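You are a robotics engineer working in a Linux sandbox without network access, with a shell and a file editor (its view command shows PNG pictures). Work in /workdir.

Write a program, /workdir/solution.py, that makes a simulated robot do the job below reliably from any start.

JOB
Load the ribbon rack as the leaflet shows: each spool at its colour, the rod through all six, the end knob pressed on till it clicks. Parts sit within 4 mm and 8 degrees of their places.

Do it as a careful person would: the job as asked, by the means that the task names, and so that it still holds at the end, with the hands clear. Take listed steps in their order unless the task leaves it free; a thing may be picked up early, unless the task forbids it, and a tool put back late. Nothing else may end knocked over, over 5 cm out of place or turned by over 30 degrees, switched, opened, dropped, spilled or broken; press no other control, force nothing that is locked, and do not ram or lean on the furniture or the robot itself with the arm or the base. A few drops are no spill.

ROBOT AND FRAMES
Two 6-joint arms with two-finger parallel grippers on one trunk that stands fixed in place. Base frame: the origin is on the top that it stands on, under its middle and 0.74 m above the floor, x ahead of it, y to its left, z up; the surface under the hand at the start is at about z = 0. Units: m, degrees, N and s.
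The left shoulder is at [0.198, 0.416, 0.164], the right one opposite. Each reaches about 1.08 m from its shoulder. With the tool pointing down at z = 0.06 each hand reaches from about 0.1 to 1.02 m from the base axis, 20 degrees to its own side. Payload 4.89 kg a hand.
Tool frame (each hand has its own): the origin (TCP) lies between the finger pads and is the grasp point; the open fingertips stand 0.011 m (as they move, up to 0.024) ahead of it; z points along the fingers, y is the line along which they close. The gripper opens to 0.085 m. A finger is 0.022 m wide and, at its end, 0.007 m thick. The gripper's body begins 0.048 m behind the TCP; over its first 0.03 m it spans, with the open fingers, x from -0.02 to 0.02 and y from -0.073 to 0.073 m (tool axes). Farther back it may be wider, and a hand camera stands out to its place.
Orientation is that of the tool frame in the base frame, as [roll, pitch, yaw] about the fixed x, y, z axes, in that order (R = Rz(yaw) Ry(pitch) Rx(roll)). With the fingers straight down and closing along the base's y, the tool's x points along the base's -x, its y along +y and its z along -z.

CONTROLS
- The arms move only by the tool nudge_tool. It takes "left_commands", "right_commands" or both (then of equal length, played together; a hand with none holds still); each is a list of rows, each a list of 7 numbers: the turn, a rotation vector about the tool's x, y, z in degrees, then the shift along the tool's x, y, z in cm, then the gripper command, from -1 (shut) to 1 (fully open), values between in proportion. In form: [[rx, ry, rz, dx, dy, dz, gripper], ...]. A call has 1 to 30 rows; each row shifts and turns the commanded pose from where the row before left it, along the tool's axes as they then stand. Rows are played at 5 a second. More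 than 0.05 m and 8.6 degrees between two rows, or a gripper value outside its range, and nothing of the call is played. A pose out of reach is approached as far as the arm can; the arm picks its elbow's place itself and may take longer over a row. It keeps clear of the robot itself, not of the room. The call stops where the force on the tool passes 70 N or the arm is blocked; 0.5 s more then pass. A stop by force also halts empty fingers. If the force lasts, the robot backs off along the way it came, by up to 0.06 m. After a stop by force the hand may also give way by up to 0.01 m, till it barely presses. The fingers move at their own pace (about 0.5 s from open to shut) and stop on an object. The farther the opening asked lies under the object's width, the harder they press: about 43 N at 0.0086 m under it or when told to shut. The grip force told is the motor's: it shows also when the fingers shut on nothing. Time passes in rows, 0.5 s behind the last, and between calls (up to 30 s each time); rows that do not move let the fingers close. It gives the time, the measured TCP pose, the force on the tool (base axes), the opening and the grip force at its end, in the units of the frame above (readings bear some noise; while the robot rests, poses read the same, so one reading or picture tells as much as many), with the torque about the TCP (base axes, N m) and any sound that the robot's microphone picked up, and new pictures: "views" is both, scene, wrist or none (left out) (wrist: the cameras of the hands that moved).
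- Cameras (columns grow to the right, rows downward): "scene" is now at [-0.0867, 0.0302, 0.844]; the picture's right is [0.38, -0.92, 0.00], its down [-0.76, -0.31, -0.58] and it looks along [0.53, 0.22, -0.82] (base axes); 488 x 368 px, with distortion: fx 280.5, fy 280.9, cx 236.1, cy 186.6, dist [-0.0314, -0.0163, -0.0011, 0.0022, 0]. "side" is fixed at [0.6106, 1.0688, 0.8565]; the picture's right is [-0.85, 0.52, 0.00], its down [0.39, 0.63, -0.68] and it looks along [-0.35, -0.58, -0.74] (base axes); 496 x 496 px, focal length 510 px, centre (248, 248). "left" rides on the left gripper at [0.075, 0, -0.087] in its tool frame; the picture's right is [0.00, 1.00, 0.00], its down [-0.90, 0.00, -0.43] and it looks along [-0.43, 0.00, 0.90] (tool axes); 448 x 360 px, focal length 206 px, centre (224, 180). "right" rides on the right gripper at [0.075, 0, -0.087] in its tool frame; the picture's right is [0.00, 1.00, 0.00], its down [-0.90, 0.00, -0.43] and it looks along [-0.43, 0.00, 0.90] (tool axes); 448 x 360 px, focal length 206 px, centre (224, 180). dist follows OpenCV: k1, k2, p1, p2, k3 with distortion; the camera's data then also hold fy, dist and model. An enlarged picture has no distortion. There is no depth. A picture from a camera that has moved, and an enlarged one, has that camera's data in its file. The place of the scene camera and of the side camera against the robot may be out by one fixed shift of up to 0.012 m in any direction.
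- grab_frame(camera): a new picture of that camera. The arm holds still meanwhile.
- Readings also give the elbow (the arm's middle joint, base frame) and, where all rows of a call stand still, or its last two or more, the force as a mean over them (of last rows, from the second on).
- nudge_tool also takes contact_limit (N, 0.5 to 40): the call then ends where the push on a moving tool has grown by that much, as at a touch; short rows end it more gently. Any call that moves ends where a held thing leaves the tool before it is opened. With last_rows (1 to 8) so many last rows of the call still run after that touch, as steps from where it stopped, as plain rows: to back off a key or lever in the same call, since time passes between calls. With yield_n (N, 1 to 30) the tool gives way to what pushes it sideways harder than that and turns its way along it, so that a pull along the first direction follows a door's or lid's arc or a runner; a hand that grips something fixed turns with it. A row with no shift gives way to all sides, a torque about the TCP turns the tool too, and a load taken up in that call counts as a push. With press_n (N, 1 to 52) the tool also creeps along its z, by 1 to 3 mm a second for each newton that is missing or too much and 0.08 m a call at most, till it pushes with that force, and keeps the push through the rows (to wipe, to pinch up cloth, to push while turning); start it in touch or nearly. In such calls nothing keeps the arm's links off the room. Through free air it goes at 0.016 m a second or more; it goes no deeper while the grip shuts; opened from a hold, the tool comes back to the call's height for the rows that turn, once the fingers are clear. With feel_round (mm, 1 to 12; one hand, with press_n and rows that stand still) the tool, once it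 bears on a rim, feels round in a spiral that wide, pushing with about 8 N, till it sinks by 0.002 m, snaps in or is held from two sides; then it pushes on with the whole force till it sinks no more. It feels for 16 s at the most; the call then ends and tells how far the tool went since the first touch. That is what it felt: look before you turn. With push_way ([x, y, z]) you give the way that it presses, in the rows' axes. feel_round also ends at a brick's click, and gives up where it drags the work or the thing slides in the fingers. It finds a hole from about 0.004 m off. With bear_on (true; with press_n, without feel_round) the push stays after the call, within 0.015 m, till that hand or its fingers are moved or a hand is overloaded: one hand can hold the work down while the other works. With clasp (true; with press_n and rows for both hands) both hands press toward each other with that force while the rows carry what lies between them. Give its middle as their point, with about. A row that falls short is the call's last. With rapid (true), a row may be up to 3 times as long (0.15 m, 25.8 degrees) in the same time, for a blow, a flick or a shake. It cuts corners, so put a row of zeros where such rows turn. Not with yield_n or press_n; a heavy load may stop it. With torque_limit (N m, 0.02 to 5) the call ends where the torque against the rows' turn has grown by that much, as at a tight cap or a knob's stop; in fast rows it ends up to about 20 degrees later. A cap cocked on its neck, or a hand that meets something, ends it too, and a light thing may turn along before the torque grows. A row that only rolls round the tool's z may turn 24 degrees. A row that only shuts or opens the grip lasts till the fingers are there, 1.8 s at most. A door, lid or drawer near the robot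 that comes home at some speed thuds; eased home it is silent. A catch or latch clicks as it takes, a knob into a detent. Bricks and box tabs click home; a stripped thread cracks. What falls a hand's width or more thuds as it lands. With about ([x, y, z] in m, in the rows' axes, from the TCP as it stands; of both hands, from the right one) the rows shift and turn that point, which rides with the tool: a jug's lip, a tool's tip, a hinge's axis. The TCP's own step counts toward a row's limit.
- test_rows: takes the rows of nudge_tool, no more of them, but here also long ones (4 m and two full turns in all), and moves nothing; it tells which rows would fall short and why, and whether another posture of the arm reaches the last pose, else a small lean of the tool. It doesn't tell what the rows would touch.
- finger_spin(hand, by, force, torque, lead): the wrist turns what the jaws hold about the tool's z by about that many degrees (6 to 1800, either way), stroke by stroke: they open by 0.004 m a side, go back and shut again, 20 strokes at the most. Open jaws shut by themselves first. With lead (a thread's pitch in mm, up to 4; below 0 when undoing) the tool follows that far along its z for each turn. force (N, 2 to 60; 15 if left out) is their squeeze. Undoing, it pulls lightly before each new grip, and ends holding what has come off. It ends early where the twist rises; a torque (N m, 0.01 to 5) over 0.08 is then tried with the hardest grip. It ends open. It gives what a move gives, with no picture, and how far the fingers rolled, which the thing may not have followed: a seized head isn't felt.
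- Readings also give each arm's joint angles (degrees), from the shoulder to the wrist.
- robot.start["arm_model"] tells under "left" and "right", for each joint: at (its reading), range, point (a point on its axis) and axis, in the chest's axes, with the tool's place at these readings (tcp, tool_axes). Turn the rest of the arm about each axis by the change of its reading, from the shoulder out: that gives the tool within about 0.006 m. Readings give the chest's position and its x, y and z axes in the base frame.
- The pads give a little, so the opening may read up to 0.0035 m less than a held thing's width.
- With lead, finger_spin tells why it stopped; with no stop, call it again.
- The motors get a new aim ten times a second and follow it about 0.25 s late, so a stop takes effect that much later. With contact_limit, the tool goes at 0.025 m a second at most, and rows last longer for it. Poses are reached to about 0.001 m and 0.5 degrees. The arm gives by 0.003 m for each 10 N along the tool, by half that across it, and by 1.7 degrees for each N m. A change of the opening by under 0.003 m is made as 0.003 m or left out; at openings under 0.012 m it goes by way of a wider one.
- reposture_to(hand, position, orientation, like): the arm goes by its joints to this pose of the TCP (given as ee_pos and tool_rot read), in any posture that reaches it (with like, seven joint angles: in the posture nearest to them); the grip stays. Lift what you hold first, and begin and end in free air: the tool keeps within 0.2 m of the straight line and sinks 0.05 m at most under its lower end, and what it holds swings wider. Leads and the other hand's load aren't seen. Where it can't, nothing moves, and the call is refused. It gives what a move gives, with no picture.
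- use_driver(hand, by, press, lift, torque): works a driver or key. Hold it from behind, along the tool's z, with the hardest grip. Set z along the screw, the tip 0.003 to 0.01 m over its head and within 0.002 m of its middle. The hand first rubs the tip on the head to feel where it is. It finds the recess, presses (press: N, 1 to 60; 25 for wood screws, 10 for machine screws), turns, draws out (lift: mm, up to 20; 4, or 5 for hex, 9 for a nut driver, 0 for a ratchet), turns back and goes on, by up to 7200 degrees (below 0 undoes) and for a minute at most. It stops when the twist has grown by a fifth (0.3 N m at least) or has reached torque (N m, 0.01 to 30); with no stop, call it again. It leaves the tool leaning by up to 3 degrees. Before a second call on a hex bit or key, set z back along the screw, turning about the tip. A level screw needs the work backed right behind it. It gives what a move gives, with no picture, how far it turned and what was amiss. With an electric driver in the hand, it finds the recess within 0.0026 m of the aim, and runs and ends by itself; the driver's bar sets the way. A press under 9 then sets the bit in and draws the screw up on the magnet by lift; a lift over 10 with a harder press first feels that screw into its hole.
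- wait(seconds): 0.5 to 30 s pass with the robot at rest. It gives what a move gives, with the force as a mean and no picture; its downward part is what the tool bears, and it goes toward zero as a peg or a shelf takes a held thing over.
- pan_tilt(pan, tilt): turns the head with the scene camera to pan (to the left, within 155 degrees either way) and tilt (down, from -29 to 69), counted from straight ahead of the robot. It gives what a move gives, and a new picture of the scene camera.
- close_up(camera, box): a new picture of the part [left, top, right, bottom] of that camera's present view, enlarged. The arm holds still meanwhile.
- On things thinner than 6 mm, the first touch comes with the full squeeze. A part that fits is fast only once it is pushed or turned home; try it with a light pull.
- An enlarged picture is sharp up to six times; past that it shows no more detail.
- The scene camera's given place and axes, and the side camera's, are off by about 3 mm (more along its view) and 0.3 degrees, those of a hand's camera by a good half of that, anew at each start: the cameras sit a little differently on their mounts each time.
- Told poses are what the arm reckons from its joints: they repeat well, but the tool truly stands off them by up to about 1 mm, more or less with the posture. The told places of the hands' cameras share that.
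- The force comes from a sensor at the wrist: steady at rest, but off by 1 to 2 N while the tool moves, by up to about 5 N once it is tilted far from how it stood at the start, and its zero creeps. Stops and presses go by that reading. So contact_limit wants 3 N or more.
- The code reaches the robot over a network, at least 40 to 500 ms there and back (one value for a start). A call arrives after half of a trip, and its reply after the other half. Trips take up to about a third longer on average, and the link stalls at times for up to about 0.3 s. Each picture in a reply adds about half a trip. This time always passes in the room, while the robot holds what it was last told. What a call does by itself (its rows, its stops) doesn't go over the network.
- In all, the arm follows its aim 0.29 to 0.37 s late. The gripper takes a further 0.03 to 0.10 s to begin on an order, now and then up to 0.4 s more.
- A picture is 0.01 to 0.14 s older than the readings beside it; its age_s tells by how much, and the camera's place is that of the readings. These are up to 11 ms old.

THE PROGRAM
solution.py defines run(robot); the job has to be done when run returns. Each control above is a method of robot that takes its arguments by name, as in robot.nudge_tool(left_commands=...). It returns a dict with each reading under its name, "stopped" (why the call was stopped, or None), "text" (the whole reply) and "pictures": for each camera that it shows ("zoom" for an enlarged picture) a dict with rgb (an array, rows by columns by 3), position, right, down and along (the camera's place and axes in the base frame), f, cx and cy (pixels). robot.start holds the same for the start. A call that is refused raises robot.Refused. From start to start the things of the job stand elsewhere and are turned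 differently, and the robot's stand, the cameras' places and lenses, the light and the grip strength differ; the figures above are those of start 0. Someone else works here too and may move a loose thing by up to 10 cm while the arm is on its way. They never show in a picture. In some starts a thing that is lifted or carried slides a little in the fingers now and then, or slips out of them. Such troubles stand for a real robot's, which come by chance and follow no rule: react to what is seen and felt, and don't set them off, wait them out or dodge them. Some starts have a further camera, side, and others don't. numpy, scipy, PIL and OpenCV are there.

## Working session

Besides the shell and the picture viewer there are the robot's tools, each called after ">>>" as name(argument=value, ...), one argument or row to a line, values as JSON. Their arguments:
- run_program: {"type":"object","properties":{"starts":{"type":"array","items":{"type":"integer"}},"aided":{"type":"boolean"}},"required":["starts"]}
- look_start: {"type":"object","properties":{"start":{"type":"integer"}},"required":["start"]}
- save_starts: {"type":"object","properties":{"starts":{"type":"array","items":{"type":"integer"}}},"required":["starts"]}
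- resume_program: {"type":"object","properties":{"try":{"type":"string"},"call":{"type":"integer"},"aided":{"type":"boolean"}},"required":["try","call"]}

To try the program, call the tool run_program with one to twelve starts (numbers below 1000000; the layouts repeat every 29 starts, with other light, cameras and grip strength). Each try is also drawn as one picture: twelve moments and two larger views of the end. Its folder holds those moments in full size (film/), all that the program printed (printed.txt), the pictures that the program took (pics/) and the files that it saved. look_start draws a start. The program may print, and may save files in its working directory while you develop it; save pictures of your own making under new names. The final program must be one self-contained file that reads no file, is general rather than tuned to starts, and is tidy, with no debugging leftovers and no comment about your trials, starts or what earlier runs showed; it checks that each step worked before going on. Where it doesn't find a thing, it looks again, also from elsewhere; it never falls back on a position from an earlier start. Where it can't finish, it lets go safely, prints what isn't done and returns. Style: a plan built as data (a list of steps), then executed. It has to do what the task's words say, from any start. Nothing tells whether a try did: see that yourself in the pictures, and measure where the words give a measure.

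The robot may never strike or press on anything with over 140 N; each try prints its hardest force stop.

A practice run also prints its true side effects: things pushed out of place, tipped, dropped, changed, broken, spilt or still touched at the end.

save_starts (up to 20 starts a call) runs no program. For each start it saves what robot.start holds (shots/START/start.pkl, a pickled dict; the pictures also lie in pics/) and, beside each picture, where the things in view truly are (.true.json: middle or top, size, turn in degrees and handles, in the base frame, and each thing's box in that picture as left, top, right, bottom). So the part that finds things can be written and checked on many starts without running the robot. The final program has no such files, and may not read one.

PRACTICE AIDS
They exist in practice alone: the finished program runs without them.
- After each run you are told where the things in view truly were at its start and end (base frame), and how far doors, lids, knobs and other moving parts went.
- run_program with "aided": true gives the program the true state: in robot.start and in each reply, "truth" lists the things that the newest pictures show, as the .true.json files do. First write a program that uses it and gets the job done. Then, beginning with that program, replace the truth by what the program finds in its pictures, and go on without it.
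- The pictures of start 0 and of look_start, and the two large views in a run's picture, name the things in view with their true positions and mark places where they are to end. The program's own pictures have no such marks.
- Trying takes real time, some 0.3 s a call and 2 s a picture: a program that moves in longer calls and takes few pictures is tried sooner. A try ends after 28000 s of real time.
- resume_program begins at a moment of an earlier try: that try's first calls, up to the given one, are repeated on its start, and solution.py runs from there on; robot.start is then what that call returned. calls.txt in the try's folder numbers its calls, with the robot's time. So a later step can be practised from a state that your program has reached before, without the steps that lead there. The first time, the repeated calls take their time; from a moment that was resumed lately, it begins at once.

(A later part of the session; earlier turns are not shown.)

```bash
cd /workdir && cat src/d_vision.py src/e_finders.py src/f_table.py
```

```text
# ---------------------------------------------------------------- pictures

def ramp(values, low, high):
    return np.clip((values - low) / (high - low), 0, 1)


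class Picture:
    """A hand camera's picture, with its greys made neutral."""

    def __init__(self, shot, mount):
        self.pose = frame(shot["position"], shot["along"], shot["right"]) @ mount
        self.focal, self.centre = shot["f"], np.array([shot["cx"], shot["cy"]]) - 0.5
        rgb = cv2.GaussianBlur(np.asarray(shot["rgb"], np.float32), (0, 0), 0.7)
        pixels = rgb[::4, ::4].reshape(-1, 3)
        greys = pixels[(np.ptp(pixels, axis=1) < 0.2 * pixels.max(1)) & (pixels.min(1) > 60) & (pixels.max(1) < 240)]
        self.rgb = rgb / (np.median(greys, 0) if len(greys) > 200 else np.float32(128))
        self._fields = {}

    def field(self, tint):
        """How well each pixel matches the tint, from 0 to 1."""
        if tint not in self._fields:
            hue, saturation, value = cv2.split(cv2.cvtColor(self.rgb, cv2.COLOR_RGB2HSV))
            (first, last), (palest, deepest), (darkest, lightest) = TINTS[tint]
            off = np.abs((hue - (first + last) / 2 + 180) % 360 - 180) - (last - first) / 2
            self._fields[tint] = (ramp(off, 2, -2) * ramp(saturation, palest - 0.05, palest + 0.05)
                                  * ramp(saturation, deepest + 0.05, deepest - 0.05)
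                                  * ramp(value, 0.8 * darkest, 1.2 * darkest)
                                  * ramp(value, 1.1 * lightest, 0.9 * lightest))
        return self._fields[tint]

    def against_wood(self, point):
        """A copy in which the wood's brightness is 1, and which is dark from the point's row down."""
        picture = copy.copy(self)
        picture.rgb, picture._fields = self.rgb.copy(), {}
        picture.rgb /= np.average(self.rgb.max(-1), weights=self.field("wood") + 1e-6)
        picture.rgb[max(0, int(self.project(point)[1])):] = 0.2
        return picture

    def local(self, points):
        return (points - place(self.pose)) @ self.pose[:3, :3]

    def project(self, points):
        local = self.local(points)
        return self.centre + self.focal * local[..., :2] / np.maximum(local[..., 2:], MM)

    def shows(self, pixels, margin=0):
        return ((pixels > margin) & (pixels < np.array(self.rgb.shape[1::-1]) - 1 - margin)).all(-1)

    @staticmethod
    def sample(image, pixels):
        return cv2.remap(image, pixels.astype(np.float32), None, cv2.INTER_LINEAR)

    def outline(self, cloud, spacing=4):
        """Points along the outline of a convex cloud, with their pixels and outward normals."""
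        pixels = self.project(cloud)
        corners = cv2.convexHull(pixels.astype(np.float32), returnPoints=False)[:, 0]
        corners = np.append(corners, corners[0])
        sides = np.diff(pixels[corners], axis=0)
        walked = np.append(0, np.cumsum(np.linalg.norm(sides, axis=1)))
        count = int(np.clip(walked[-1] / spacing, 16, 160))
        stops = (np.arange(count) + 0.5) / count * walked[-1]
        side = np.searchsorted(walked, stops) - 1
        share = ((stops - walked[side]) / np.diff(walked)[side])[:, None]
        points = cloud[corners[side]] * (1 - share) + cloud[corners[side + 1]] * share
        return points, self.project(points), unit(sides[side, ::-1] * [1, -1])

    def edges(self, tint, sign, pixels, normals, reach):
        """How far along each normal the tint ends (begins, with sign -1), and how clearly."""
        width = max(2, round(reach / 2))
        steps = np.arange(-reach - width, reach + width + 1, 0.5)
        lines = pixels[:, None] + steps[:, None] * normals[:, None]
        sums = np.cumsum(self.sample(self.field(tint), lines), 1)
        span = 2 * width
        drop = sign * (2 * sums[:, span:-span - 1] - sums[:, :-2 * span - 1] - sums[:, 2 * span:-1]) / span
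        where = steps[span:-span - 1] + 0.25
        best = np.argmax(drop - 0.15 * np.abs(where) / reach, 1)
        clarity = np.clip(drop[np.arange(len(best)), best], 0, 1)
        colours = self.sample(self.rgb, lines)
        slope = (np.diff(colours, axis=1) ** 2).sum(-1)[:, span:-span]
        slope = slope * (np.abs(where - where[best, None]) <= 2.5) + 1e-9
        return (slope * where).sum(1) / slope.sum(1), clarity


def fit(pictures, shapes, guess, freedom, reach=8 * MM, axes=np.eye(3), mount_freedom=(0,) * 6):
    """Move a part until its outlines lie on the edges in the pictures.

    `shapes` gives the part's outlines as (tint, sign, convex cloud) for a camera at a point of its frame.
    `freedom` holds the spreads of three shifts and three turns along `axes`; `mount_freedom` those of the
    camera on its mount. Returns the pose, each outline's share that was found and the mount's correction.
    """
    spread = np.concatenate([np.multiply(f, [1, 1, 1] + [math.pi / 180] * 3) for f in (freedom, mount_freedom)])
    state, pose, mount = np.zeros(12), guess, np.eye(4)
    for wide in (reach, reach, reach / 2, reach / 4, MM, MM):
        rows, misses, weights, found = [], [], [], []
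        for picture in map(copy.copy, pictures):
            picture.pose = picture.pose @ mount
            for tint, sign, cloud in shapes(apply(inverse(pose), place(picture.pose))):
                points, pixels, normals = picture.outline(apply(pose, cloud))
                seen = picture.shows(pixels, 3)
                if seen.mean() < 0.25:
                    continue
                local, normals = picture.local(points[seen]), normals[seen]
                scale = picture.focal / local[:, 2].mean()
                miss, clarity = picture.edges(tint, sign, pixels[seen], normals, max(2, round(wide * scale)))
                pull = np.column_stack([normals, -(normals * local[:, :2]).sum(1) / local[:, 2]])
                pull *= picture.focal / local[:, 2:]
                push = pull @ picture.pose[:3, :3].T
                rows.append(np.hstack([push @ axes, np.cross(points[seen] - place(pose), push) @ axes,
                                       -pull, -np.cross(local, pull)]) * spread)
                misses.append(miss)
                weights.append(np.column_stack([clarity ** 2, np.full(len(miss), max(0.6, wide * scale / 3))]))
                found.append(np.sum(ramp(clarity, 0.1, 0.4) * (np.abs(miss) < max(1.5, 0.8 * MM * scale))) / len(seen))
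        if not rows:
            return guess, [0.0], mount
        rows, misses, (trust, tolerance) = np.vstack(rows), np.concatenate(misses), np.vstack(weights).T
        step = np.zeros(12)
        for _ in range(6):
            weight = 0.25 * trust / (1 + ((rows @ step - misses) / tolerance) ** 2)
            step = np.linalg.solve(rows.T * weight @ rows + np.eye(12), rows.T * weight @ misses - state)
        state += step
        move, swing, slip, tip = (state * spread).reshape(4, 3)
        pose = turn(*np.degrees(axes @ swing)) @ guess
        pose[:3, 3] = place(guess) + axes @ move
        mount = shift(*slip) @ turn(*np.degrees(tip))
    return pose, found, mount


def search(pictures, pattern, area, yaws=(0,), step=3 * MM, count=1):
    """The level poses within the area (x range, y range) at which a pattern matches best, with their scores.

    A pattern is a list of (tint, weight, points); the z of its points is their height in the base frame.
    """
    margin = math.ceil(max(np.hypot(*points[:, :2].T).max() for _, _, points in pattern) / step) + 1
    xs, ys = (low + step * np.arange(-margin, round((high - low) / step) + margin + 1) for low, high in area)
    grid = np.stack(np.meshgrid(xs, ys, indexing="ij"), -1)
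    maps = []
    for tint, _, points in pattern:
        plane = np.dstack([grid, np.full(grid.shape[:2], points[0, 2])])
        layers = [picture.sample(picture.field(tint), picture.project(plane)) for picture in pictures]
        maps.append(cv2.blur(np.max(layers, 0), (2, 2)))
    rows, columns = len(xs) - 2 * margin, len(ys) - 2 * margin
    best, best_yaw = np.full((rows, columns), -9.0), np.zeros((rows, columns))
    for yaw in yaws:
        score = np.zeros((rows, columns), np.float32)
        for layer, (_, weight, points) in zip(maps, pattern):
            for i, j, _ in margin + np.round(apply(turn(z=yaw), points) / step).astype(int):
                score += np.float32(weight / len(points)) * layer[i:i + rows, j:j + columns]
        best_yaw[score > best] = yaw
        best = np.maximum(best, score)
    matches = []
    for _ in range(count):
        i, j = np.unravel_index(np.argmax(best), best.shape)
        matches.append((level(xs[i + margin], ys[j + margin], 0, best_yaw[i, j]), best[i, j]))
        cv2.circle(best, (int(j), int(i)), round(0.025 / step), -9.0, -1)
    return matches


# ---------------------------------------------------------------- finding the parts

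def rod_end(length):
    """The cloud of the rod's last stretch, up to its tip."""
    return np.vstack([circle(ROD_RADIUS, -length, 24), circle(ROD_RADIUS, -ROD_CONE, 24), circle(2 * MM, 0, 24)])


def shapes_of(name, count=None):
    """The outlines, or the first few of them, that a part shows to a camera at a point of its frame."""
    def spool(camera):
        body = np.vstack([circle(SPOOL_RADIUS, z) for z in (-SPOOL_HALF, SPOOL_HALF)])
        face = math.copysign(SPOOL_HALF, camera[2])
        rings = [(name, -1, circle(RING_OUTER, face)), (name, 1, circle(RING_INNER, face))]
        return [(name, 1, body)] + (rings if abs(camera[2]) - SPOOL_HALF > 0.25 * np.linalg.norm(camera) else [])

    def knob(_):
        return [("brown", 1, np.vstack([circle(radius, z) for z, radius in KNOB_PROFILE]))]

    def rod(_):
        head = np.vstack([circle(radius, z - ROD_SHAFT - KNOB_HALF) for z, radius in KNOB_PROFILE])
        return [("brown", 1, head), ("wood", 1, rod_end(0.024))]

    def rack(_):
        return [(colour, 1, circle(DOT_RADIUS, DOT_Z) + [SLOT_X[colour], DOT_Y, 0]) for colour in COLOURS]

    shapes = {"knob": knob, "rod": rod, "rack": rack}.get(name, spool)
    return lambda camera: shapes(camera)[:count]


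def find_board(pictures):
    """The board's pose on the table, told by its wooden trim, or None."""
    def trim(inset):
        front, side = inset - BOARD_DEPTH / 2, BOARD_WIDTH / 2 - inset
        return np.vstack([line((front, -side, BOARD_TOP), (front, side, BOARD_TOP), 30)]
                         + [line((front, y, BOARD_TOP), (0.05, y, BOARD_TOP), 15) for y in (-side, side)])

    pattern = [("wood", 1, trim(4 * MM)), ("wood", -0.5, trim(0.02)), ("wood", -0.5, trim(-0.012))]
    (pose, score), = search(pictures, pattern, ((0.25, 0.65), (-0.7, 0.7)), np.arange(-12, 12.1, 0.75), 4 * MM)
    return pose if score > 0.3 else None


def find_leaflet(pictures, board):
    """The pose of the middle of the leaflet's front edge, or None."""
    half = LEAFLET_WIDTH / 2
    inside, before = (line((x, -half, BOARD_TOP), (x, half, BOARD_TOP), 40) for x in (6 * MM, -6 * MM))
    beside = np.vstack([line((6 * MM, s * (half + 0.01), BOARD_TOP), (6 * MM, s * (half + 0.06), BOARD_TOP), 5)
                        for s in (-1, 1)])
    x, y, _ = place(board)
    (pose, score), = search(pictures, [("paper", 1, inside), ("paper", -1, before), ("paper", -0.3, beside)],
                            ((x - 0.1, x + 0.2), (y - 0.15, y + 0.15)), yaw_of(board) + np.arange(-9, 9.1, 1.5))
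    return pose if score > 0.15 else None


def find_rack(pictures, area):
    """The rack's pose, told by its six dots, or None."""
    pattern = []
    for colour in COLOURS:
        dot = [SLOT_X[colour], DOT_Y, BOARD_TOP + DOT_Z]
        pattern += [(colour, 1, circle(3 * MM, 0, 3) + dot), (colour, -1, circle(0.014, 0, 4) + dot)]
    (guess, score), = search(pictures, pattern, area, np.arange(-180, 180, 3))
    if score < 2:
        return None
    pose, found, _ = fit(pictures, shapes_of("rack"), raised(guess, BOARD_TOP), (0.01, 0.01, 0, 0, 0, 5), 5 * MM)
    return pose if np.sum(np.greater(found, 0.6)) >= 3 else None


def find_rod(pictures, area):
    """The pose of the rod on its rest, on the board or aslant on something, or None."""
    height = BOARD_TOP + 0.016
    head = [KNOB_HALF - ROD_LENGTH / 2, 0, height]
    shaft = line((0.035 - ROD_LENGTH / 2, 0, height), (ROD_LENGTH / 2 - 0.012, 0, height), 12)
    beside = np.vstack([shaft + [0, s * 0.03, 0] for s in (-1, 1)])
    pattern = [("brown", 1, circle(6 * MM, 0, 6) + head), ("wood", 1, shaft), ("wood", -0.5, beside)]
    (middle, score), = search(pictures, pattern, area, np.arange(-180, 180, 2))
    if score < 1.1:
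        return None
    best, best_score = None, 0.35
    for tip, slope, sink, tip_over in ((REST_AXIS_Z, 0, 2 * MM, 0), (ROD_RADIUS, 1.5, 2 * MM, 0), (0.02, 0, 0.015, 8)):
        guess = middle @ shift(ROD_LENGTH / 2, 0, BOARD_TOP + tip) @ turn(y=90 + slope)
        pose, found, _ = fit(pictures, shapes_of("rod"), guess, (0.01, 0.01, sink, 0, tip_over, 3), axes=middle[:3, :3])
        if np.mean(found) > best_score:
            best, best_score = pose, np.mean(found) + 0.1
    return best


def find_on_axis(name, pictures, poses, rack):
    """The pose of the knob, or of the rod told by its head, among poses along the rack's axis, or None."""
    best, best_score = None, 0.45
    for guess in poses:
        pose, found, _ = fit(pictures, shapes_of(name, 1), guess, (8 * MM, 2 * MM, MM, 0, 0, 0), axes=rack[:3, :3])
        if np.mean(found) > best_score:
            best, best_score = pose, np.mean(found)
    return best


def find_round(name, pictures, area, floor, taken=(), hint=None):
    """The pose of a spool or of the knob, in line with none of the taken points, or None.

    It is sought on a face and on its side, on what `floor` gives as the height under a point.
    Failing that, it is sought near the hint and then perched on something, at any slant.
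    """
    radius, half, tint = (KNOB_RADIUS, KNOB_HALF, "brown") if name == "knob" else (SPOOL_RADIUS, SPOOL_HALF, name)
    height, lean = BOARD_TOP + 1.5 * half, 0 if name == "knob" else 8
    pattern = [(tint, 1, circle(0.65 * radius, height, 12)), (tint, -1, circle(1.7 * radius, height, 12))]
    seeds = [place(seed) for seed, match in search(pictures, pattern, area, count=4) if match > 0.25]

    def resting():
        for x, y, z in seeds:
            under = floor((x, y, z))
            yield shift(x, y, under + half) @ turn(x=180), (0.02, 0.02, lean * 0.3 * MM, lean, lean, 0)
            for yaw in range(0, 360 if name == "knob" else 180, 45):
                yield level(x, y, under + radius, yaw) @ turn(y=90), (0.02, 0.02, 0, 0, 0, 20)

    def perched():
        if hint is not None:
            yield hint, (0.01, 0.01, 5 * MM, 10, 10, 10)
        slants = [(0, 180)] + list(itertools.product(range(0, 360, 60), (140, 100)))
        for seed, picture, rise in itertools.product(seeds[:2], pictures, (0.01, 0.05)):
            seen = seed + height * UP
            if picture.sample(picture.field(tint), picture.project(seen + circle(0.65 * radius))[None]).mean() > 0.4:
                centre = seen + (place(picture.pose) - seen) * rise / (picture.pose[2, 3] - height)
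                yield from ((level(*centre, yaw) @ turn(y=pitch), (0.02, 0.02, 0.02, 25, 25, 25))
                            for yaw, pitch in slants)

    def is_taken(centre):
        return any(np.linalg.norm(np.cross(unit(centre - camera), point - camera)) < 1.2 * radius
                   for point in taken for camera in (place(picture.pose) for picture in pictures))

    best, best_score, enough = None, 0.6, 0.65 if name == "knob" else 0.8
    for guesses, bonus in ((resting, 0.0), (perched, -0.1)):
        for guess, freedom in guesses() if best_score < enough else ():
            pose, found, _ = fit(pictures, shapes_of(name), guess, freedom, 0.5 * radius)
            score = np.mean(found) + 0.05 * abs(axis(pose)[2]) + bonus
            if score > best_score and not is_taken(place(pose)):
                best, best_score = pose, score
            if best_score > 0.93 + bonus:
                return best
    return best


# ---------------------------------------------------------------- what is known of the table

def seat(colour):
    """A spool's place in the rack's frame."""
    return shift(SLOT_X[colour], 0, SEAT_Z) @ turn(y=90)


def on_rod_axis(x):
    """The pose, in the rack's frame, of a rod that points to the red end and has its tip at x."""
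    return shift(x, 0, HOLE_Z) @ turn(y=-90)


ROD_HOME = on_rod_axis(PLATE_OUTER - ROD_SHAFT)
ROD_HEAD = shift(z=KNOB_HALF - ROD_LENGTH)
KNOB_HOME = shift(-PLATE_OUTER - KNOB_HALF, 0, HOLE_Z) @ turn(y=90)


class Table:
    """The board, the leaflet, the loose parts and those that have been fitted to the rack."""

    CLUTTER_TOP, LEAFLET_TOP = 0.08, 0.29

    def __init__(self):
        self.board = self.leaflet = None
        self.loose, self.fitted = {}, {}
        self.surveyed = False

    def pose(self, name):
        if name in self.fitted:
            return self.loose["rack"] @ self.fitted[name]
        if name not in self.loose:
            raise Trouble(f"the {title(name)} is not to be seen")
        return self.loose[name]

    def rod_out(self):
        """How far the rod still has to go in."""
        return place(self.fitted["rod"])[0] - place(ROD_HOME)[0] if "rod" in self.fitted else np.inf

    def floor(self, point):
        x, y, _ = np.abs(apply(inverse(self.board), point))
        return BOARD_TOP if x < BOARD_DEPTH / 2 and y < BOARD_WIDTH / 2 else 0.0

    def area(self, margin):
        """The x range and y range of the board in front of the leaflet, with a margin."""
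        x, y, _ = place(self.board)
        return ((x - BOARD_DEPTH / 2 - margin, self.leaflet[0, 3]),
                (y - BOARD_WIDTH / 2 - margin, y + BOARD_WIDTH / 2 + margin))

    def ground(self):
        top = block(np.eye(4), (-2, 2), (-2, 2), (-1, 0))
        if self.board is None:
            return [top]
        return [top, block(self.board, (-BOARD_DEPTH / 2, BOARD_DEPTH / 2), (-BOARD_WIDTH / 2, BOARD_WIDTH / 2),
                           (-1, BOARD_TOP))]

    def fixtures(self):
        """The robot's head on its pole, the leaflet, and whatever may stand behind and beside the board."""
        base = np.eye(4)
        solids = [drum(base, 0.04, (0, 0.8)), drum(shift(-0.04), 0.12, (0.72, 1.0))]
        if self.leaflet is None:
            return solids + [block(base, (x, 2), (-2, 2), (0, top))
                             for x, top in ((-2, self.CLUTTER_TOP), (0.32, self.LEAFLET_TOP), (0.7, 2))]
        half, (x, y, _) = LEAFLET_WIDTH / 2 + 0.012, place(self.board)
        solids.append(block(base, (x + BOARD_DEPTH / 2, 2), (-2, 2), (0, 2)))
        solids.append(block(raised(self.leaflet, BOARD_TOP) @ turn(y=-LEAFLET_SLOPE), (0, LEAFLET_LENGTH),
                            (-half, half), (-0.2, 3 * MM)))
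        across = [apply(inverse(self.board), place(self.pose(name)))[1] for name in COLOURS if name in self.loose]
        for side in (-1, 1):
            clear = max([BOARD_WIDTH / 2 + 0.02] + [side * spool + 0.042 for spool in across])
            solids += [block(self.board, (-0.3, 0.3), (side * clear, side * 2), (0, self.CLUTTER_TOP)),
                       block(base, (0.38, 2), (y + side * 0.5, side * 2), (0, self.LEAFLET_TOP))]
        if not self.surveyed:
            solids.append(block(self.board, (-0.32, 0.3), (-0.45, 0.45), (0, self.CLUTTER_TOP)))
        return solids

    def things(self, without=()):
        """The fixtures and every part but those named."""
        names = [name for name in (*self.loose, *self.fitted) if name not in without]
        return self.fixtures() + [solid for name in names for solid in solids_of(name, self.pose(name))]

    def solids(self, without=()):
        return self.ground() + self.things(without)

    def free_spots(self, without, count):
        """Points on the board, well apart, that have the most room around them."""
        xs, ys = np.arange(0.045 - BOARD_DEPTH / 2, 0.1, 0.01), np.arange(-0.33, 0.331, 0.01)
        spots = apply(self.board, [(x, y, BOARD_TOP) for x in xs for y in ys])
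        room = room_around(as_balls(spots + 0.015 * UP)[:, None], self.things(without), 0.15)
        room = np.minimum(room, 2 * (apply(inverse(self.board), spots)[:, 0] + BOARD_DEPTH / 2))
        chosen = []
        while len(chosen) < count and room.max() > 0.045:
            chosen.append((spots[np.argmax(room)], room.max()))
            room[np.linalg.norm(spots - chosen[-1][0], axis=1) < 0.055] = 0
        return chosen


class Eyes:
    """The two hand cameras."""

    MOST_ZOOM = 5

    def __init__(self, body):
        self.body = body
        self.mount, self.checked = {hand: np.eye(4) for hand in HANDS}, set()
        self.lens = {hand: Picture(body.reading["pictures"][hand], np.eye(4)) for hand in HANDS}
        for hand, lens in self.lens.items():
            lens.pose = inverse(body.pose(hand)) @ lens.pose

    def pixels(self, hand, tool, points):
        return self.lens[hand].project(apply(inverse(tool), points))

    def wide(self, hand):
        return Picture(self.body.call("grab_frame", camera=hand)["pictures"][hand], self.mount[hand])

    def close(self, hand, points, margin=0.015):
        """An enlarged picture of the part of the view that holds the points."""
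        size = np.array(self.lens[hand].rgb.shape[1::-1])
        corners = np.array(list(itertools.product((-margin, margin), (-margin, margin), (0,))))
        pixels = self.pixels(hand, self.body.pose(hand), (np.reshape(points, (-1, 1, 3)) + corners).reshape(-1, 3))
        low, high = np.clip([pixels.min(0), pixels.max(0)], 0, size)
        span = size * max(((high - low) / size).max(), 1 / self.MOST_ZOOM)
        corner = np.clip((low + high - span) / 2, 0, size - span)
        box = [round(float(v)) for v in (*corner, *(corner + span))]
        return Picture(self.body.call("close_up", camera=hand, box=box)["pictures"]["zoom"], self.mount[hand])
```

```bash
cd /workdir && cat src/g_planner.py; cat devwrap.py; cat t5.py t2.py st.py
```

```text
# ---------------------------------------------------------------- choosing grips and places

def leaning_grip(half, width, lean, spare):
    """The tool's pose in the frame of a round part that is taken aslant from behind its z.

    The fingers' leading corners lie on the part's axis, `spare` short of its far face.
    """
    return shift(z=half - spare) @ turn(y=lean) @ shift(math.copysign(FINGER_HALF, lean), 0, -fingertip(width))


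KNOB_GRIP = leaning_grip(KNOB_HALF, WIDTH["knob"], 55, 3.5 * MM)


def grip_from_above(point, along, width, depth):
    """The tool's pose with its x along a level direction and its fingertips `depth` under a point."""
    return frame(point + (fingertip(width) - depth) * UP, -UP, along)


def with_part_at(goal, held):
    """The tool's pose that brings a round part, held at this pose, to the goal, with the fingers pointing down."""
    return frame(place(goal), axis(goal), -UP) @ inverse(frame(place(held), axis(held), UP))


class Planner:
    """Rates the ways to do a thing by the room that they leave and the strain on the arm."""

    HOVER = 0.085
    ROD_GRIP, ROD_FIRST_DEPTH = 176 * MM, 115 * MM

    def __init__(self, body, table):
        self.body, self.table = body, table

    def cost(self, hand, poses, openings, without, load=None, rises=(0, HOVER), others=None, least=2.5 * MM):
        """For each pose, what it costs to come down to it from above; infinite where there is no room."""
        poses = np.array(poses).reshape(-1, 4, 4)
        things, ground = self.table.things(without), self.table.ground()
        cost, room = np.zeros(len(poses)), np.full(len(poses), 0.04)
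        for opening in openings:
            tool = carried(poses, np.vstack([PALM_BALLS, finger_balls(opening)]))
            room[room_around(tool, ground) < 1.5 * MM] = -1
        for rise in rises:
            left = np.flatnonzero(room > least)
            lifted = raised(poses[left], rise)
            room[left] = np.minimum(room[left], self.body.room(hand, lifted, things, max(openings), load, others))
            cost[left] = np.maximum(cost[left], self.body.strain(hand, lifted))
        left = np.flatnonzero(room > least)
        wrists = self.body.arms[hand].balls(self.body.arms[hand].joints(poses[left]))[2]
        room[left] = np.minimum(room[left], room_around(wrists, ground) if len(left) else 0)
        return np.where(room > least, cost + 3 * np.exp(-room.clip(0) / 0.007), np.inf)

    def effort(self, hand, poses):
        """A small cost for the way from where the hand stands."""
        arm = self.body.arms[hand]
        way = np.abs(arm.joints(np.array(poses)) - arm.joints(self.body.aim[hand])).max(-1)
        return np.nan_to_num(way, nan=360.0) / 500

    @staticmethod
    def cheapest(options, what):
        """The rest of the option whose first entry, its cost, is lowest."""
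        options = [option for option in options if np.isfinite(option[0])]
        if not options:
            raise NoRoom(f"no hand has room to {what}")
        return min(options, key=lambda option: option[0])[1:]

    # Views.

    def views(self, hand, points, reach, yaws=range(0, 360, 20), leans=(0, 20, -20), others=None):
        """(cost, pose) of tool poses from which the camera sees the points past the fingers."""
        ways = list(itertools.product(yaws, leans))
        poses = [downward(*middle_of(points), *way) @ shift(*-(CAMERA_PLACE + reach * CLEAR_SIGHT)) for way in ways]
        cost = self.cost(hand, poses, [self.body.opening(hand)], (), self.body.load[hand], (0,), others, 0.015)
        sights = np.array([apply(inverse(pose), points) for pose in poses]) - CAMERA_PLACE
        slopes = sights[..., :2] / sights[..., 2:]
        hidden = np.abs(slopes - slopes.clip(*CLEAR_SLOPES)).max((1, 2))
        return list(zip(cost + 5 * hidden + [abs(lean) / 60 for _, lean in ways], poses))

    def view(self, points, reach, hands=HANDS, dislike=lambda camera: 0, **options):
        """The hand and the pose for a view; `dislike` adds a cost for the camera's place."""
        return self.cheapest([(cost + self.effort(hand, pose) + dislike(apply(pose, CAMERA_PLACE)), hand, pose)
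                              for hand in hands for cost, pose in self.views(hand, points, reach, **options)], "look")

    # Spools.

    def over_slot(self, colour, rack):
        """The tool's pose with the spool in its seat and the camera toward the rack's middle."""
        return grip_from_above(place(rack @ seat(colour)), -np.sign(SLOT_X[colour]) * rack[:3, 0],
                               WIDTH[colour], 0.012)

    def slot_cost(self, hand, colour, rack):
        return self.cost(hand, self.over_slot(colour, rack), [0.066], ("rack", *COLOURS))[0]

    def rim_grips(self, hand, colour, poses):
        """(cost, pose) of the better grip on each spool that stands on its rim."""
        grips = [[frame(place(pose), -UP + axis(pose) * axis(pose)[2], sign * axis(pose))
                  @ shift(z=0.012 - fingertip(WIDTH[colour])) for sign in (-1, 1)] for pose in poses]
        costs = self.cost(hand, grips, [OPENING[colour]], [colour]).reshape(-1, 2)
        costs += self.effort(hand, grips) / 2
        return [(cost.min(), pair[cost.argmin()]) for cost, pair in zip(costs, grips)]

    def seatings(self, colour):
        """(cost, hand, grip) of the ways to take the spool straight to its slot; none unless it stands on its rim."""
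        spool, rack = self.table.pose(colour), self.table.pose("rack")
        options = [(cost + self.slot_cost(hand, colour, rack), hand, grip) for hand in HANDS
                   for cost, grip in self.rim_grips(hand, colour, [spool]) if abs(axis(spool)[2]) < 0.3]
        return [option for option in options if np.isfinite(option[0])]

    def leaning_grips(self, hand, name, lean, ends=(0, 180)):
        """(cost, pose) of the best grip with this lean on a spool or the knob, from behind it or from either end."""
        half, pose = KNOB_HALF if name == "knob" else SPOOL_HALF, self.table.pose(name)
        ways = list(itertools.product(ends, range(0, 360, 12), (3.5 * MM, 6.5 * MM)))
        grips = np.array([pose @ turn(x=end) @ turn(z=spin) @ leaning_grip(half, WIDTH[name], lean, spare)
                          for end, spin, spare in ways])
        cost = self.cost(hand, grips, [WIDTH[name], OPENING[name]], [name]) + self.effort(hand, grips)
        cost += [60 * spare for _, _, spare in ways]
        return cost.min(), grips[cost.argmin()]

    def standing_up(self, name):
        """The hand, its grip on a spool or the knob, and the tool's pose with that set on its rim at a free spot."""
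        spots, part = self.table.free_spots([name], 10), self.table.pose(name)
        ways = [(spot + WIDTH[name] / 2 * UP, room, yaw) for spot, room in spots for yaw in range(0, 360, 30)]
        if not ways:
            raise Trouble("there is no free spot on the board")
        onward = self.onward_costs(name, [level(*centre, yaw) @ turn(y=90) for centre, _, yaw in ways])
        spot_cost = np.array([2 * math.exp(-room / 0.05) + math.dist(centre, place(part)) for centre, room, _ in ways])
        options = []
        for hand, lean in itertools.product(HANDS, (55, 45, 35, 65, 25, -25, -35, -45)):
            cost, grip = self.leaning_grips(hand, name, lean)
            if np.isfinite(cost):
                held = place(inverse(grip) @ part)
                downs = np.array([downward(*centre, yaw, lean - math.copysign(90, lean)) @ shift(*-held)
                                  for centre, _, yaw in ways])
                joints = self.body.arms[hand].joints
                costs = (self.cost(hand, downs, [OPENING[name]], [name]) + spot_cost
                         + np.minimum(onward[hand], onward[OTHER[hand]] + 0.5)
                         + np.nan_to_num(np.abs(joints(downs) - joints(grip)).max(-1)) / 300)
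                options.append((cost + costs.min() + abs(lean - 50) / 150, hand, grip, downs[costs.argmin()]))
        return self.cheapest(options, f"stand the {title(name)} on its rim")

    def onward_costs(self, name, stands):
        """For each hand, the costs of fitting a part that stands on its rim at each of these poses."""
        if name in COLOURS:
            return {hand: np.array([cost for cost, _ in self.rim_grips(hand, name, stands)])
                    + self.slot_cost(hand, name, self.table.pose("rack")) for hand in HANDS}
        grips = [[stand @ turn(x=end) @ KNOB_GRIP for end in (0, 180)] for stand in stands]
        costs = self.cost("left", grips, [OPENING[name]], [name]).reshape(-1, 2).max(1)
        return {"left": costs, "right": costs + np.inf}

    # The rod and the knob.

    def rod_grip(self, rod, sign):
        point = place(rod @ shift(z=-self.ROD_GRIP))
        return grip_from_above(point, sign * axis(rod), WIDTH["rod"], min(8 * MM, point[2] - BOARD_TOP - 2.5 * MM))

    @staticmethod
    def head_grip(rod):
        return grip_from_above(place(rod @ ROD_HEAD @ shift(z=-4 * MM)), axis(rod), WIDTH["knob"], 0.01)

    def threading(self, rack, sign):
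        """The right hand's poses with the rod before the purple plate and part way in."""
        return [self.rod_grip(rack @ on_rod_axis(PLATE_OUTER - depth), sign) for depth in (-0.02, self.ROD_FIRST_DEPTH)]

    @staticmethod
    def backstop(rack, x):
        """The right hand's pose with the edge of its shut fingers on the rod's axis at x."""
        return grip_from_above(apply(rack, [x + FINGER_HALF, 0, HOLE_Z]), -rack[:3, 0], 0, 0.013)

    @staticmethod
    def brace(rack):
        """The left hand's pose with the edges of its open fingers on the red plate."""
        return grip_from_above(apply(rack, [-PLATE_OUTER - FINGER_HALF, 0, HOLE_Z]), rack[:3, 0], OPENING["rod"], 0.012)

    def knob_grips(self):
        """(cost, hand, grip) of the ways to take the knob straight to the rod."""
        options = [(cost + abs(lean - 55) / 30, "left", grip) for lean in (55, 48, 62)
                   for cost, grip in [self.leaning_grips("left", "knob", lean, ends=[0])]]
        return [option for option in options if np.isfinite(option[0])]

    # The rack.

    @staticmethod
    def rack_grip(x, yaw, lean):
        """The tool's pose in the rack's frame with the fingers on the rails at x."""
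        height = DOT_Z + 2.5 * MM + FINGER_HALF * abs(math.sin(math.radians(lean)))
        return downward(x, 0, height, yaw, lean) @ shift(z=-fingertip(WIDTH["rack"]))

    def working_cost(self, racks):
        """How hard the loading, the threading and the pressing are with the rack at each of these poses."""
        parts = ("rack", "rod", "knob", *COLOURS)

        def worst(hand, poses_of, opening, load=None):
            poses = [poses_of(rack) for rack in racks]
            return self.cost(hand, poses, [opening], parts, load).reshape(len(racks), -1).max(1)

        rod = balls_of("rod", inverse(self.rod_grip(ROD_HOME, 1)) @ ROD_HOME)[::6]
        costs = [np.min([worst(hand, lambda rack: [self.over_slot(colour, rack) for colour in half], 0.066)
                         for hand in HANDS], 0) for half in (("red", "yellow"), ("green", "purple"))]
        costs += [worst("right", lambda rack: self.threading(rack, 1), OPENING["rod"], rod),
                  worst("right", lambda rack: [self.backstop(rack, x) for x in (0.12, 0.26)], 0),
                  worst("left", lambda rack: [self.brace(rack)], OPENING["rod"]),
                  worst("left", lambda rack: [with_part_at(rack @ KNOB_HOME @ shift(z=z), inverse(KNOB_GRIP))
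                                              for z in (0.015, -0.04)], OPENING["knob"])]
        return np.sum(costs, 0)

    def rack_cost(self, racks):
        """The working cost, and more where a rack crowds another part or overhangs the board."""
        skin = carried(np.array(racks), balls_of("rack", np.eye(4))[::3])
        rest = [solid for name in ("rest", "rod") if name in self.table.loose
                for solid in solids_of(name, self.table.pose(name))]
        room = np.minimum(room_around(skin, self.table.things(("rack", "rest", "rod", *self.table.fitted)), 0.1),
                          room_around(skin, rest, 0.1) + 0.01)
        inset = apply(inverse(self.table.board), skin[..., :3])[..., 0].min(1) + BOARD_DEPTH / 2
        cost = np.where((room > 0.012) & (inset > -0.01), 5 * np.exp(-room / 0.02) + np.exp(-inset / 0.02), np.inf)
        left = np.flatnonzero(np.isfinite(cost))
        if len(left):
            cost[left] += self.working_cost([racks[i] for i in left])
        return cost

    def rack_move(self):
        """None if the rack stands well; otherwise the hand, its grip and its pose at a better place."""
        now = self.table.pose("rack")
        xs, ys = np.arange(-0.21, 0.0, 0.015), np.arange(-0.03, 0.16, 0.015)
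        ways = list(itertools.product(xs, ys, (0, -12, 12, -24, 24)))
        racks = [self.table.board @ level(x, y, BOARD_TOP, askew - 90) for x, y, askew in ways]
        costs = self.rack_cost(racks) + [abs(askew) / 50 for _, _, askew in ways]
        costs += [distance(rack, now) for rack in racks]
        if angle_between(now[:3, 0], [0, -1, 0]) < 28 and self.rack_cost([now])[0] < costs.min() + 0.8:
            return None
        options, best = [], np.argsort(costs)[:20]
        for hand, x, yaw, lean in itertools.product(HANDS, (0, -0.032, 0.032), (0, 180), (0, -14, 14)):
            grip = self.rack_grip(x, yaw, lean)
            poses = np.array([now, *(racks[i] for i in best)]) @ grip
            at_grip, *at_goals = self.cost(hand, poses, [OPENING["rack"]], ["rack"])
            joints = self.body.arms[hand].joints(poses)
            totals = (at_grip + costs[best] + at_goals + np.nan_to_num(np.abs(joints[1:] - joints[0]).max(-1)) / 200
                      + abs(x) * 15 + abs(lean) / 25)
            options += [(total, hand, poses[0], goal) for total, goal in zip(totals, poses[1:])]
        return self.cheapest(options, "turn the rack")


# ======== development logging (not part of the final file)
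import time as _time, traceback as _tb
_LOG = []
def _log(*a):
    with open("log.txt", "a") as f: print(*a, file=f)
def _pp(p):
    return "None" if p is None else f"{np.round(place(p) * 1000, 1).tolist()} z{np.round(axis(p), 3).tolist()} yaw {yaw_of(p):.1f}"
_N = [0]; _TRUTH = {}
_call = Body.call
def _logged_call(self, control, **k):
    _N[0] += 1
    r = _call(self, control, **k)
    for t in r.get("truth") or []:
        if isinstance(t, dict): _TRUTH[t["name"]] = t
    hs = [h for h in HANDS if h + "_commands" in k]
    opts = {a: b for a, b in k.items() if not a.endswith("_commands")}
    txt = " ".join(f"{h} x{len(k[h + '_commands'])} at {np.round(place(self.pose(h)) * 1000, 1).tolist()} miss {np.round((place(self.pose(h)) - place(self.aim[h])) * 1000, 1).tolist()} {np.linalg.norm(rotation_between(self.pose(h), self.aim[h])):.2f}deg F {np.round(self.force(h), 1).tolist()} w {self.opening(h) * 1000:.1f}" for h in hs)
    extra = [l for l in r["text"].split("\n") if any(w in l.lower() for w in ("sound", "click", "thud", "heard", "short"))]
    _log(f"  #{_N[0]} t={r.get('clock')} {'' if control == 'nudge_tool' else control} {str(opts).replace('contact_limit', 'cl') if opts else ''} {txt} {('STOP ' + ('touch' if 'changed by as much' in r['stopped'] else r['stopped'])) if r.get('stopped') else ''} {extra or ''}")
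    return r
Body.call = _logged_call
_fit = fit
_DEPTH = [0]
def fit(pictures, shapes, guess, *a, **k):
    r = _fit(pictures, shapes, guess, *a, **k)
    if not _DEPTH[0]:
        _log(f"    fit {_pp(r[0])} moved {np.round((place(r[0]) - place(guess)) * 1000, 1).tolist()} found {[round(float(v), 2) for v in r[1]] if len(r[1]) < 9 else round(float(np.mean(r[1])), 2)}" + (f" mount {np.round(place(r[2]) * 1000, 2).tolist()} {np.round(rotation_between(np.eye(4), r[2]), 2).tolist()}" if "mount_freedom" in k else ""))
    return r
_locate = Worker.locate
def _logged_locate(self, name, pictures, area):
    _DEPTH[0] += 1
    try: r = _locate(self, name, pictures, area)
    finally: _DEPTH[0] -= 1
    t = _TRUTH.get({"rack": "ribbon rack", "rod": "spool rod", "knob": "rod end knob"}.get(name, name + " ribbon spool"))
    e = ""
    if t and r is not None:
        c = r @ {"rack": shift(0, -0.0055, 0.031), "rod": shift(z=-ROD_LENGTH / 2)}.get(name, np.eye(4))
        e = f"ERR {np.round((place(c) - t['centre']) * 1000, 1).tolist()} true yaw {t['yaw']} tilt {t['tilt']}"
    _log(f"    locate {name}: {_pp(r)} {e}")
    return r
Worker.locate = _logged_locate
_tinit = Trouble.__init__
def _logged_trouble(self, *a):
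    _log("!! TROUBLE", *a); _tinit(self, *a)
Trouble.__init__ = _logged_trouble
import pickle as _pickle, base64 as _b64, zlib as _zlib
def _save(job, what):
    b = job.body
    st = dict(what=what, table=job.table.__dict__, mount=job.eyes.mount, asked=b.asked, held=b.held, taken_at=job.taken_at, way_out=job.way_out, checked=job.eyes.checked, clicked=b.clicked, aim=b.aim, n=_N[0],
              start={k: v for k, v in _START[0].items() if k not in ("truth", "pictures", "text")},
              pics={h: {k: v for k, v in _START[0]["pictures"][h].items() if k != "rgb"} for h in HANDS})
    with open(f"state_{_N[0]:03d}.pkl", "wb") as f: _pickle.dump(st, f)
_START = [None]; _RESUME = None
_jinit = Job.__init__
def _job_init(self, robot):
    if _RESUME is None:
        _START[0] = robot.start
        return _jinit(self, robot)
    st = _pickle.loads(_zlib.decompress(_b64.b64decode(_RESUME)))
    class Fake: pass
    fake = Fake(); fake.start = _START[0] = dict(st["start"], pictures={h: dict(p, rgb=np.zeros((360, 448, 3))) for h, p in st["pics"].items()})
    _jinit(self, fake)
    b = self.body; b.robot = robot; b.asked, b.aim = st["asked"], st["aim"]
    self.table.__dict__.update(st["table"]); self.eyes.mount = st["mount"]; _N[0] = st["n"]
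    for h, v in st["held"].items():
        if v: b.hold(h, *v)
    self.taken_at, self.way_out, self.eyes.checked = st["taken_at"], st["way_out"], st["checked"]; b.clicked = st.get("clicked", False)
    b.call("wait", seconds=0.5)
    _SKIP[0] = st["what"]
Job.__init__ = _job_init
def _wrap_step(what, step):
    def f(job, *a):
        if _SKIP[0] not in (None, what): return
        _SKIP[0] = None
        _log(f"== {what} (call {_N[0]}, cpu {_time.process_time():.0f})"); _JOB[0] = job
        _save(job, what)
        return step(job, *a)
    return f
_JOB = [None]
_SKIP = [None]
PLAN = [Step(w, _wrap_step(w, s), a) for w, s, a in PLAN]
RETREAT = [Step(w, _wrap_step(w, s), a) for w, s, a in RETREAT]
from st import *
from PIL import Image
import sys
data = pickle.load(open('v/held_knob.pkl', 'rb'))
tiles = []
import re, functools
from pic import picture_of
@functools.cache
def left_files(run):
    return {picture_of(run, int(m[1])).replace('/workdir/', '') for l in open(f'runs/{run}/log.txt') for m in [re.match(r"\s+#(\d+) t=\S+ (close_up|grab_frame) {'camera': 'left'", l)] if m}
for run, call, f, res, ax, mv in data:
    if run.startswith('013'): continue
    f = f.replace('/workdir/', '')
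    st = pickle.load(open(sorted(glob.glob(f'runs/{run}/state_*.pkl'))[-1], 'rb'))
    p = Picture(shot(f), st["mount"]["left"])
    lens = Picture(dict(st["pics"]["left"], rgb=np.zeros((360, 448, 3))), np.eye(4))
    t0 = shift(*st["start"]["left_ee_pos"]); t0[:3, :3] = Rotation.from_euler("xyz", st["start"]["left_tool_rot"], degrees=True).as_matrix()
    tool = Picture(shot(f), np.eye(4)).pose @ inverse(inverse(t0) @ lens.pose)
    a = np.array(ax); a[2] = 0
    guess = frame((np.array(res) - mv) * MM, a)
    held = inverse(tool) @ guess; y0 = held[1, 3]; held[1, 3] = 0; guess = tool @ held
    img = np.array(Image.open(f).convert('RGB'))
    out = []
    (a_, _), (b_, _) = p.project(apply(tool, place(held) + np.array([(0, -0.008, 0), (0, 0.008, 0)])))
    q = copy.copy(p); q.rgb = p.rgb[:, int(a_):int(b_)].copy(); q.centre = p.centre - (int(a_), 0); q._fields = {}
    axes = frame((0, 0, 0), place(guess) - place(p.pose), tool[:3, 0])[:3, :3]
    for fr in ((3 * MM, 0.5 * MM, 0, 0, 0, 0),):
        cl = shapes_of("knob")(None)[0][2]
        pose, found, _ = fit([p.against_wood(place(guess))], lambda _: [("dark", 1, cl)], guess, fr, 0.022 / 5, axes)
        out.append(f"{np.round((place(pose) - place(guess)) @ axes / MM, 1)} tilt {math.degrees(axis(pose)[2]):5.1f} {np.round(found, 2)}")
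        if len(out) == 1: keep = pose
    print(run, call, f"y0 {y0 / MM:.1f}", *out)
    for pose, col in ((guess, (0, 255, 0)), (keep, (255, 255, 255))):
        _, px, _ = p.outline(apply(pose, shapes_of("knob")(None)[0][2]))
        for u, v in px[::2]: cv2.circle(img, (int(round(u)), int(round(v))), 1, col, -1)
    img = img[50:210, 110:340].copy(); cv2.putText(img, run[9:], (2, 14), 0, 0.5, (255, 255, 0)); tiles.append(img)
while len(tiles) % 8: tiles.append(tiles[0] * 0)
Image.fromarray(np.vstack([np.hstack(tiles[i:i + 8]) for i in range(0, len(tiles), 8)])).save('v/a.png')
from st import *
job = load('023_start104', 110); P, T = job.planner, job.table
for n, p in T.loose.items(): print(n, np.round(place(p), 3), np.round(axis(p), 2))
for hand in HANDS:
    for lean in (55, 45, 35, 65, 25, -25, -35, -45, 75, -55, -65):
        print(hand, lean, P.leaning_grips(hand, "yellow", lean)[0])
spots = T.free_spots(["yellow"], 10); print([(np.round(s, 3), round(r, 3)) for s, r in spots])
print({h: P.slot_cost(h, "yellow", T.pose("rack")) for h in HANDS})
"""load a saved state offline: from st import *; job = load('014_start35', 258)"""
import glob, pickle, numpy as np
src = "".join(open(f).read() for f in sorted(glob.glob('/workdir/src/*.py')))
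exec(compile(src, "solution_src", "exec"), globals())
from dev import shot, shots, truth
np.set_printoptions(precision=4, suppress=True, linewidth=160)
def load(run, call):
    st = pickle.load(open(f'/workdir/runs/{run}/state_{call:03d}.pkl', 'rb'))
    class Fake: pass
    fake = Fake(); fake.start = dict(st["start"], pictures={h: dict(p, rgb=np.zeros((360, 448, 3))) for h, p in st["pics"].items()})
    job = Job(fake); b = job.body
    b.asked, b.aim = st["asked"], st["aim"]
    b.reading = dict(b.reading)
    for h in HANDS:
        b.reading[h + "_ee_pos"] = place(b.aim[h]); b.reading[h + "_tool_rot"] = Rotation.from_matrix(b.aim[h][:3, :3]).as_euler("xyz", degrees=True)
        b.reading[h + "_grip_width"] = WIDTH[st["held"][h][0]] if st["held"][h] else b.asked[h]
        if st["held"][h]: b.hold(h, *st["held"][h])
    job.table.__dict__.update(st["table"]); job.eyes.mount = st["mount"]; job.taken_at = st["taken_at"]; job.way_out = st["way_out"]
    return job
```

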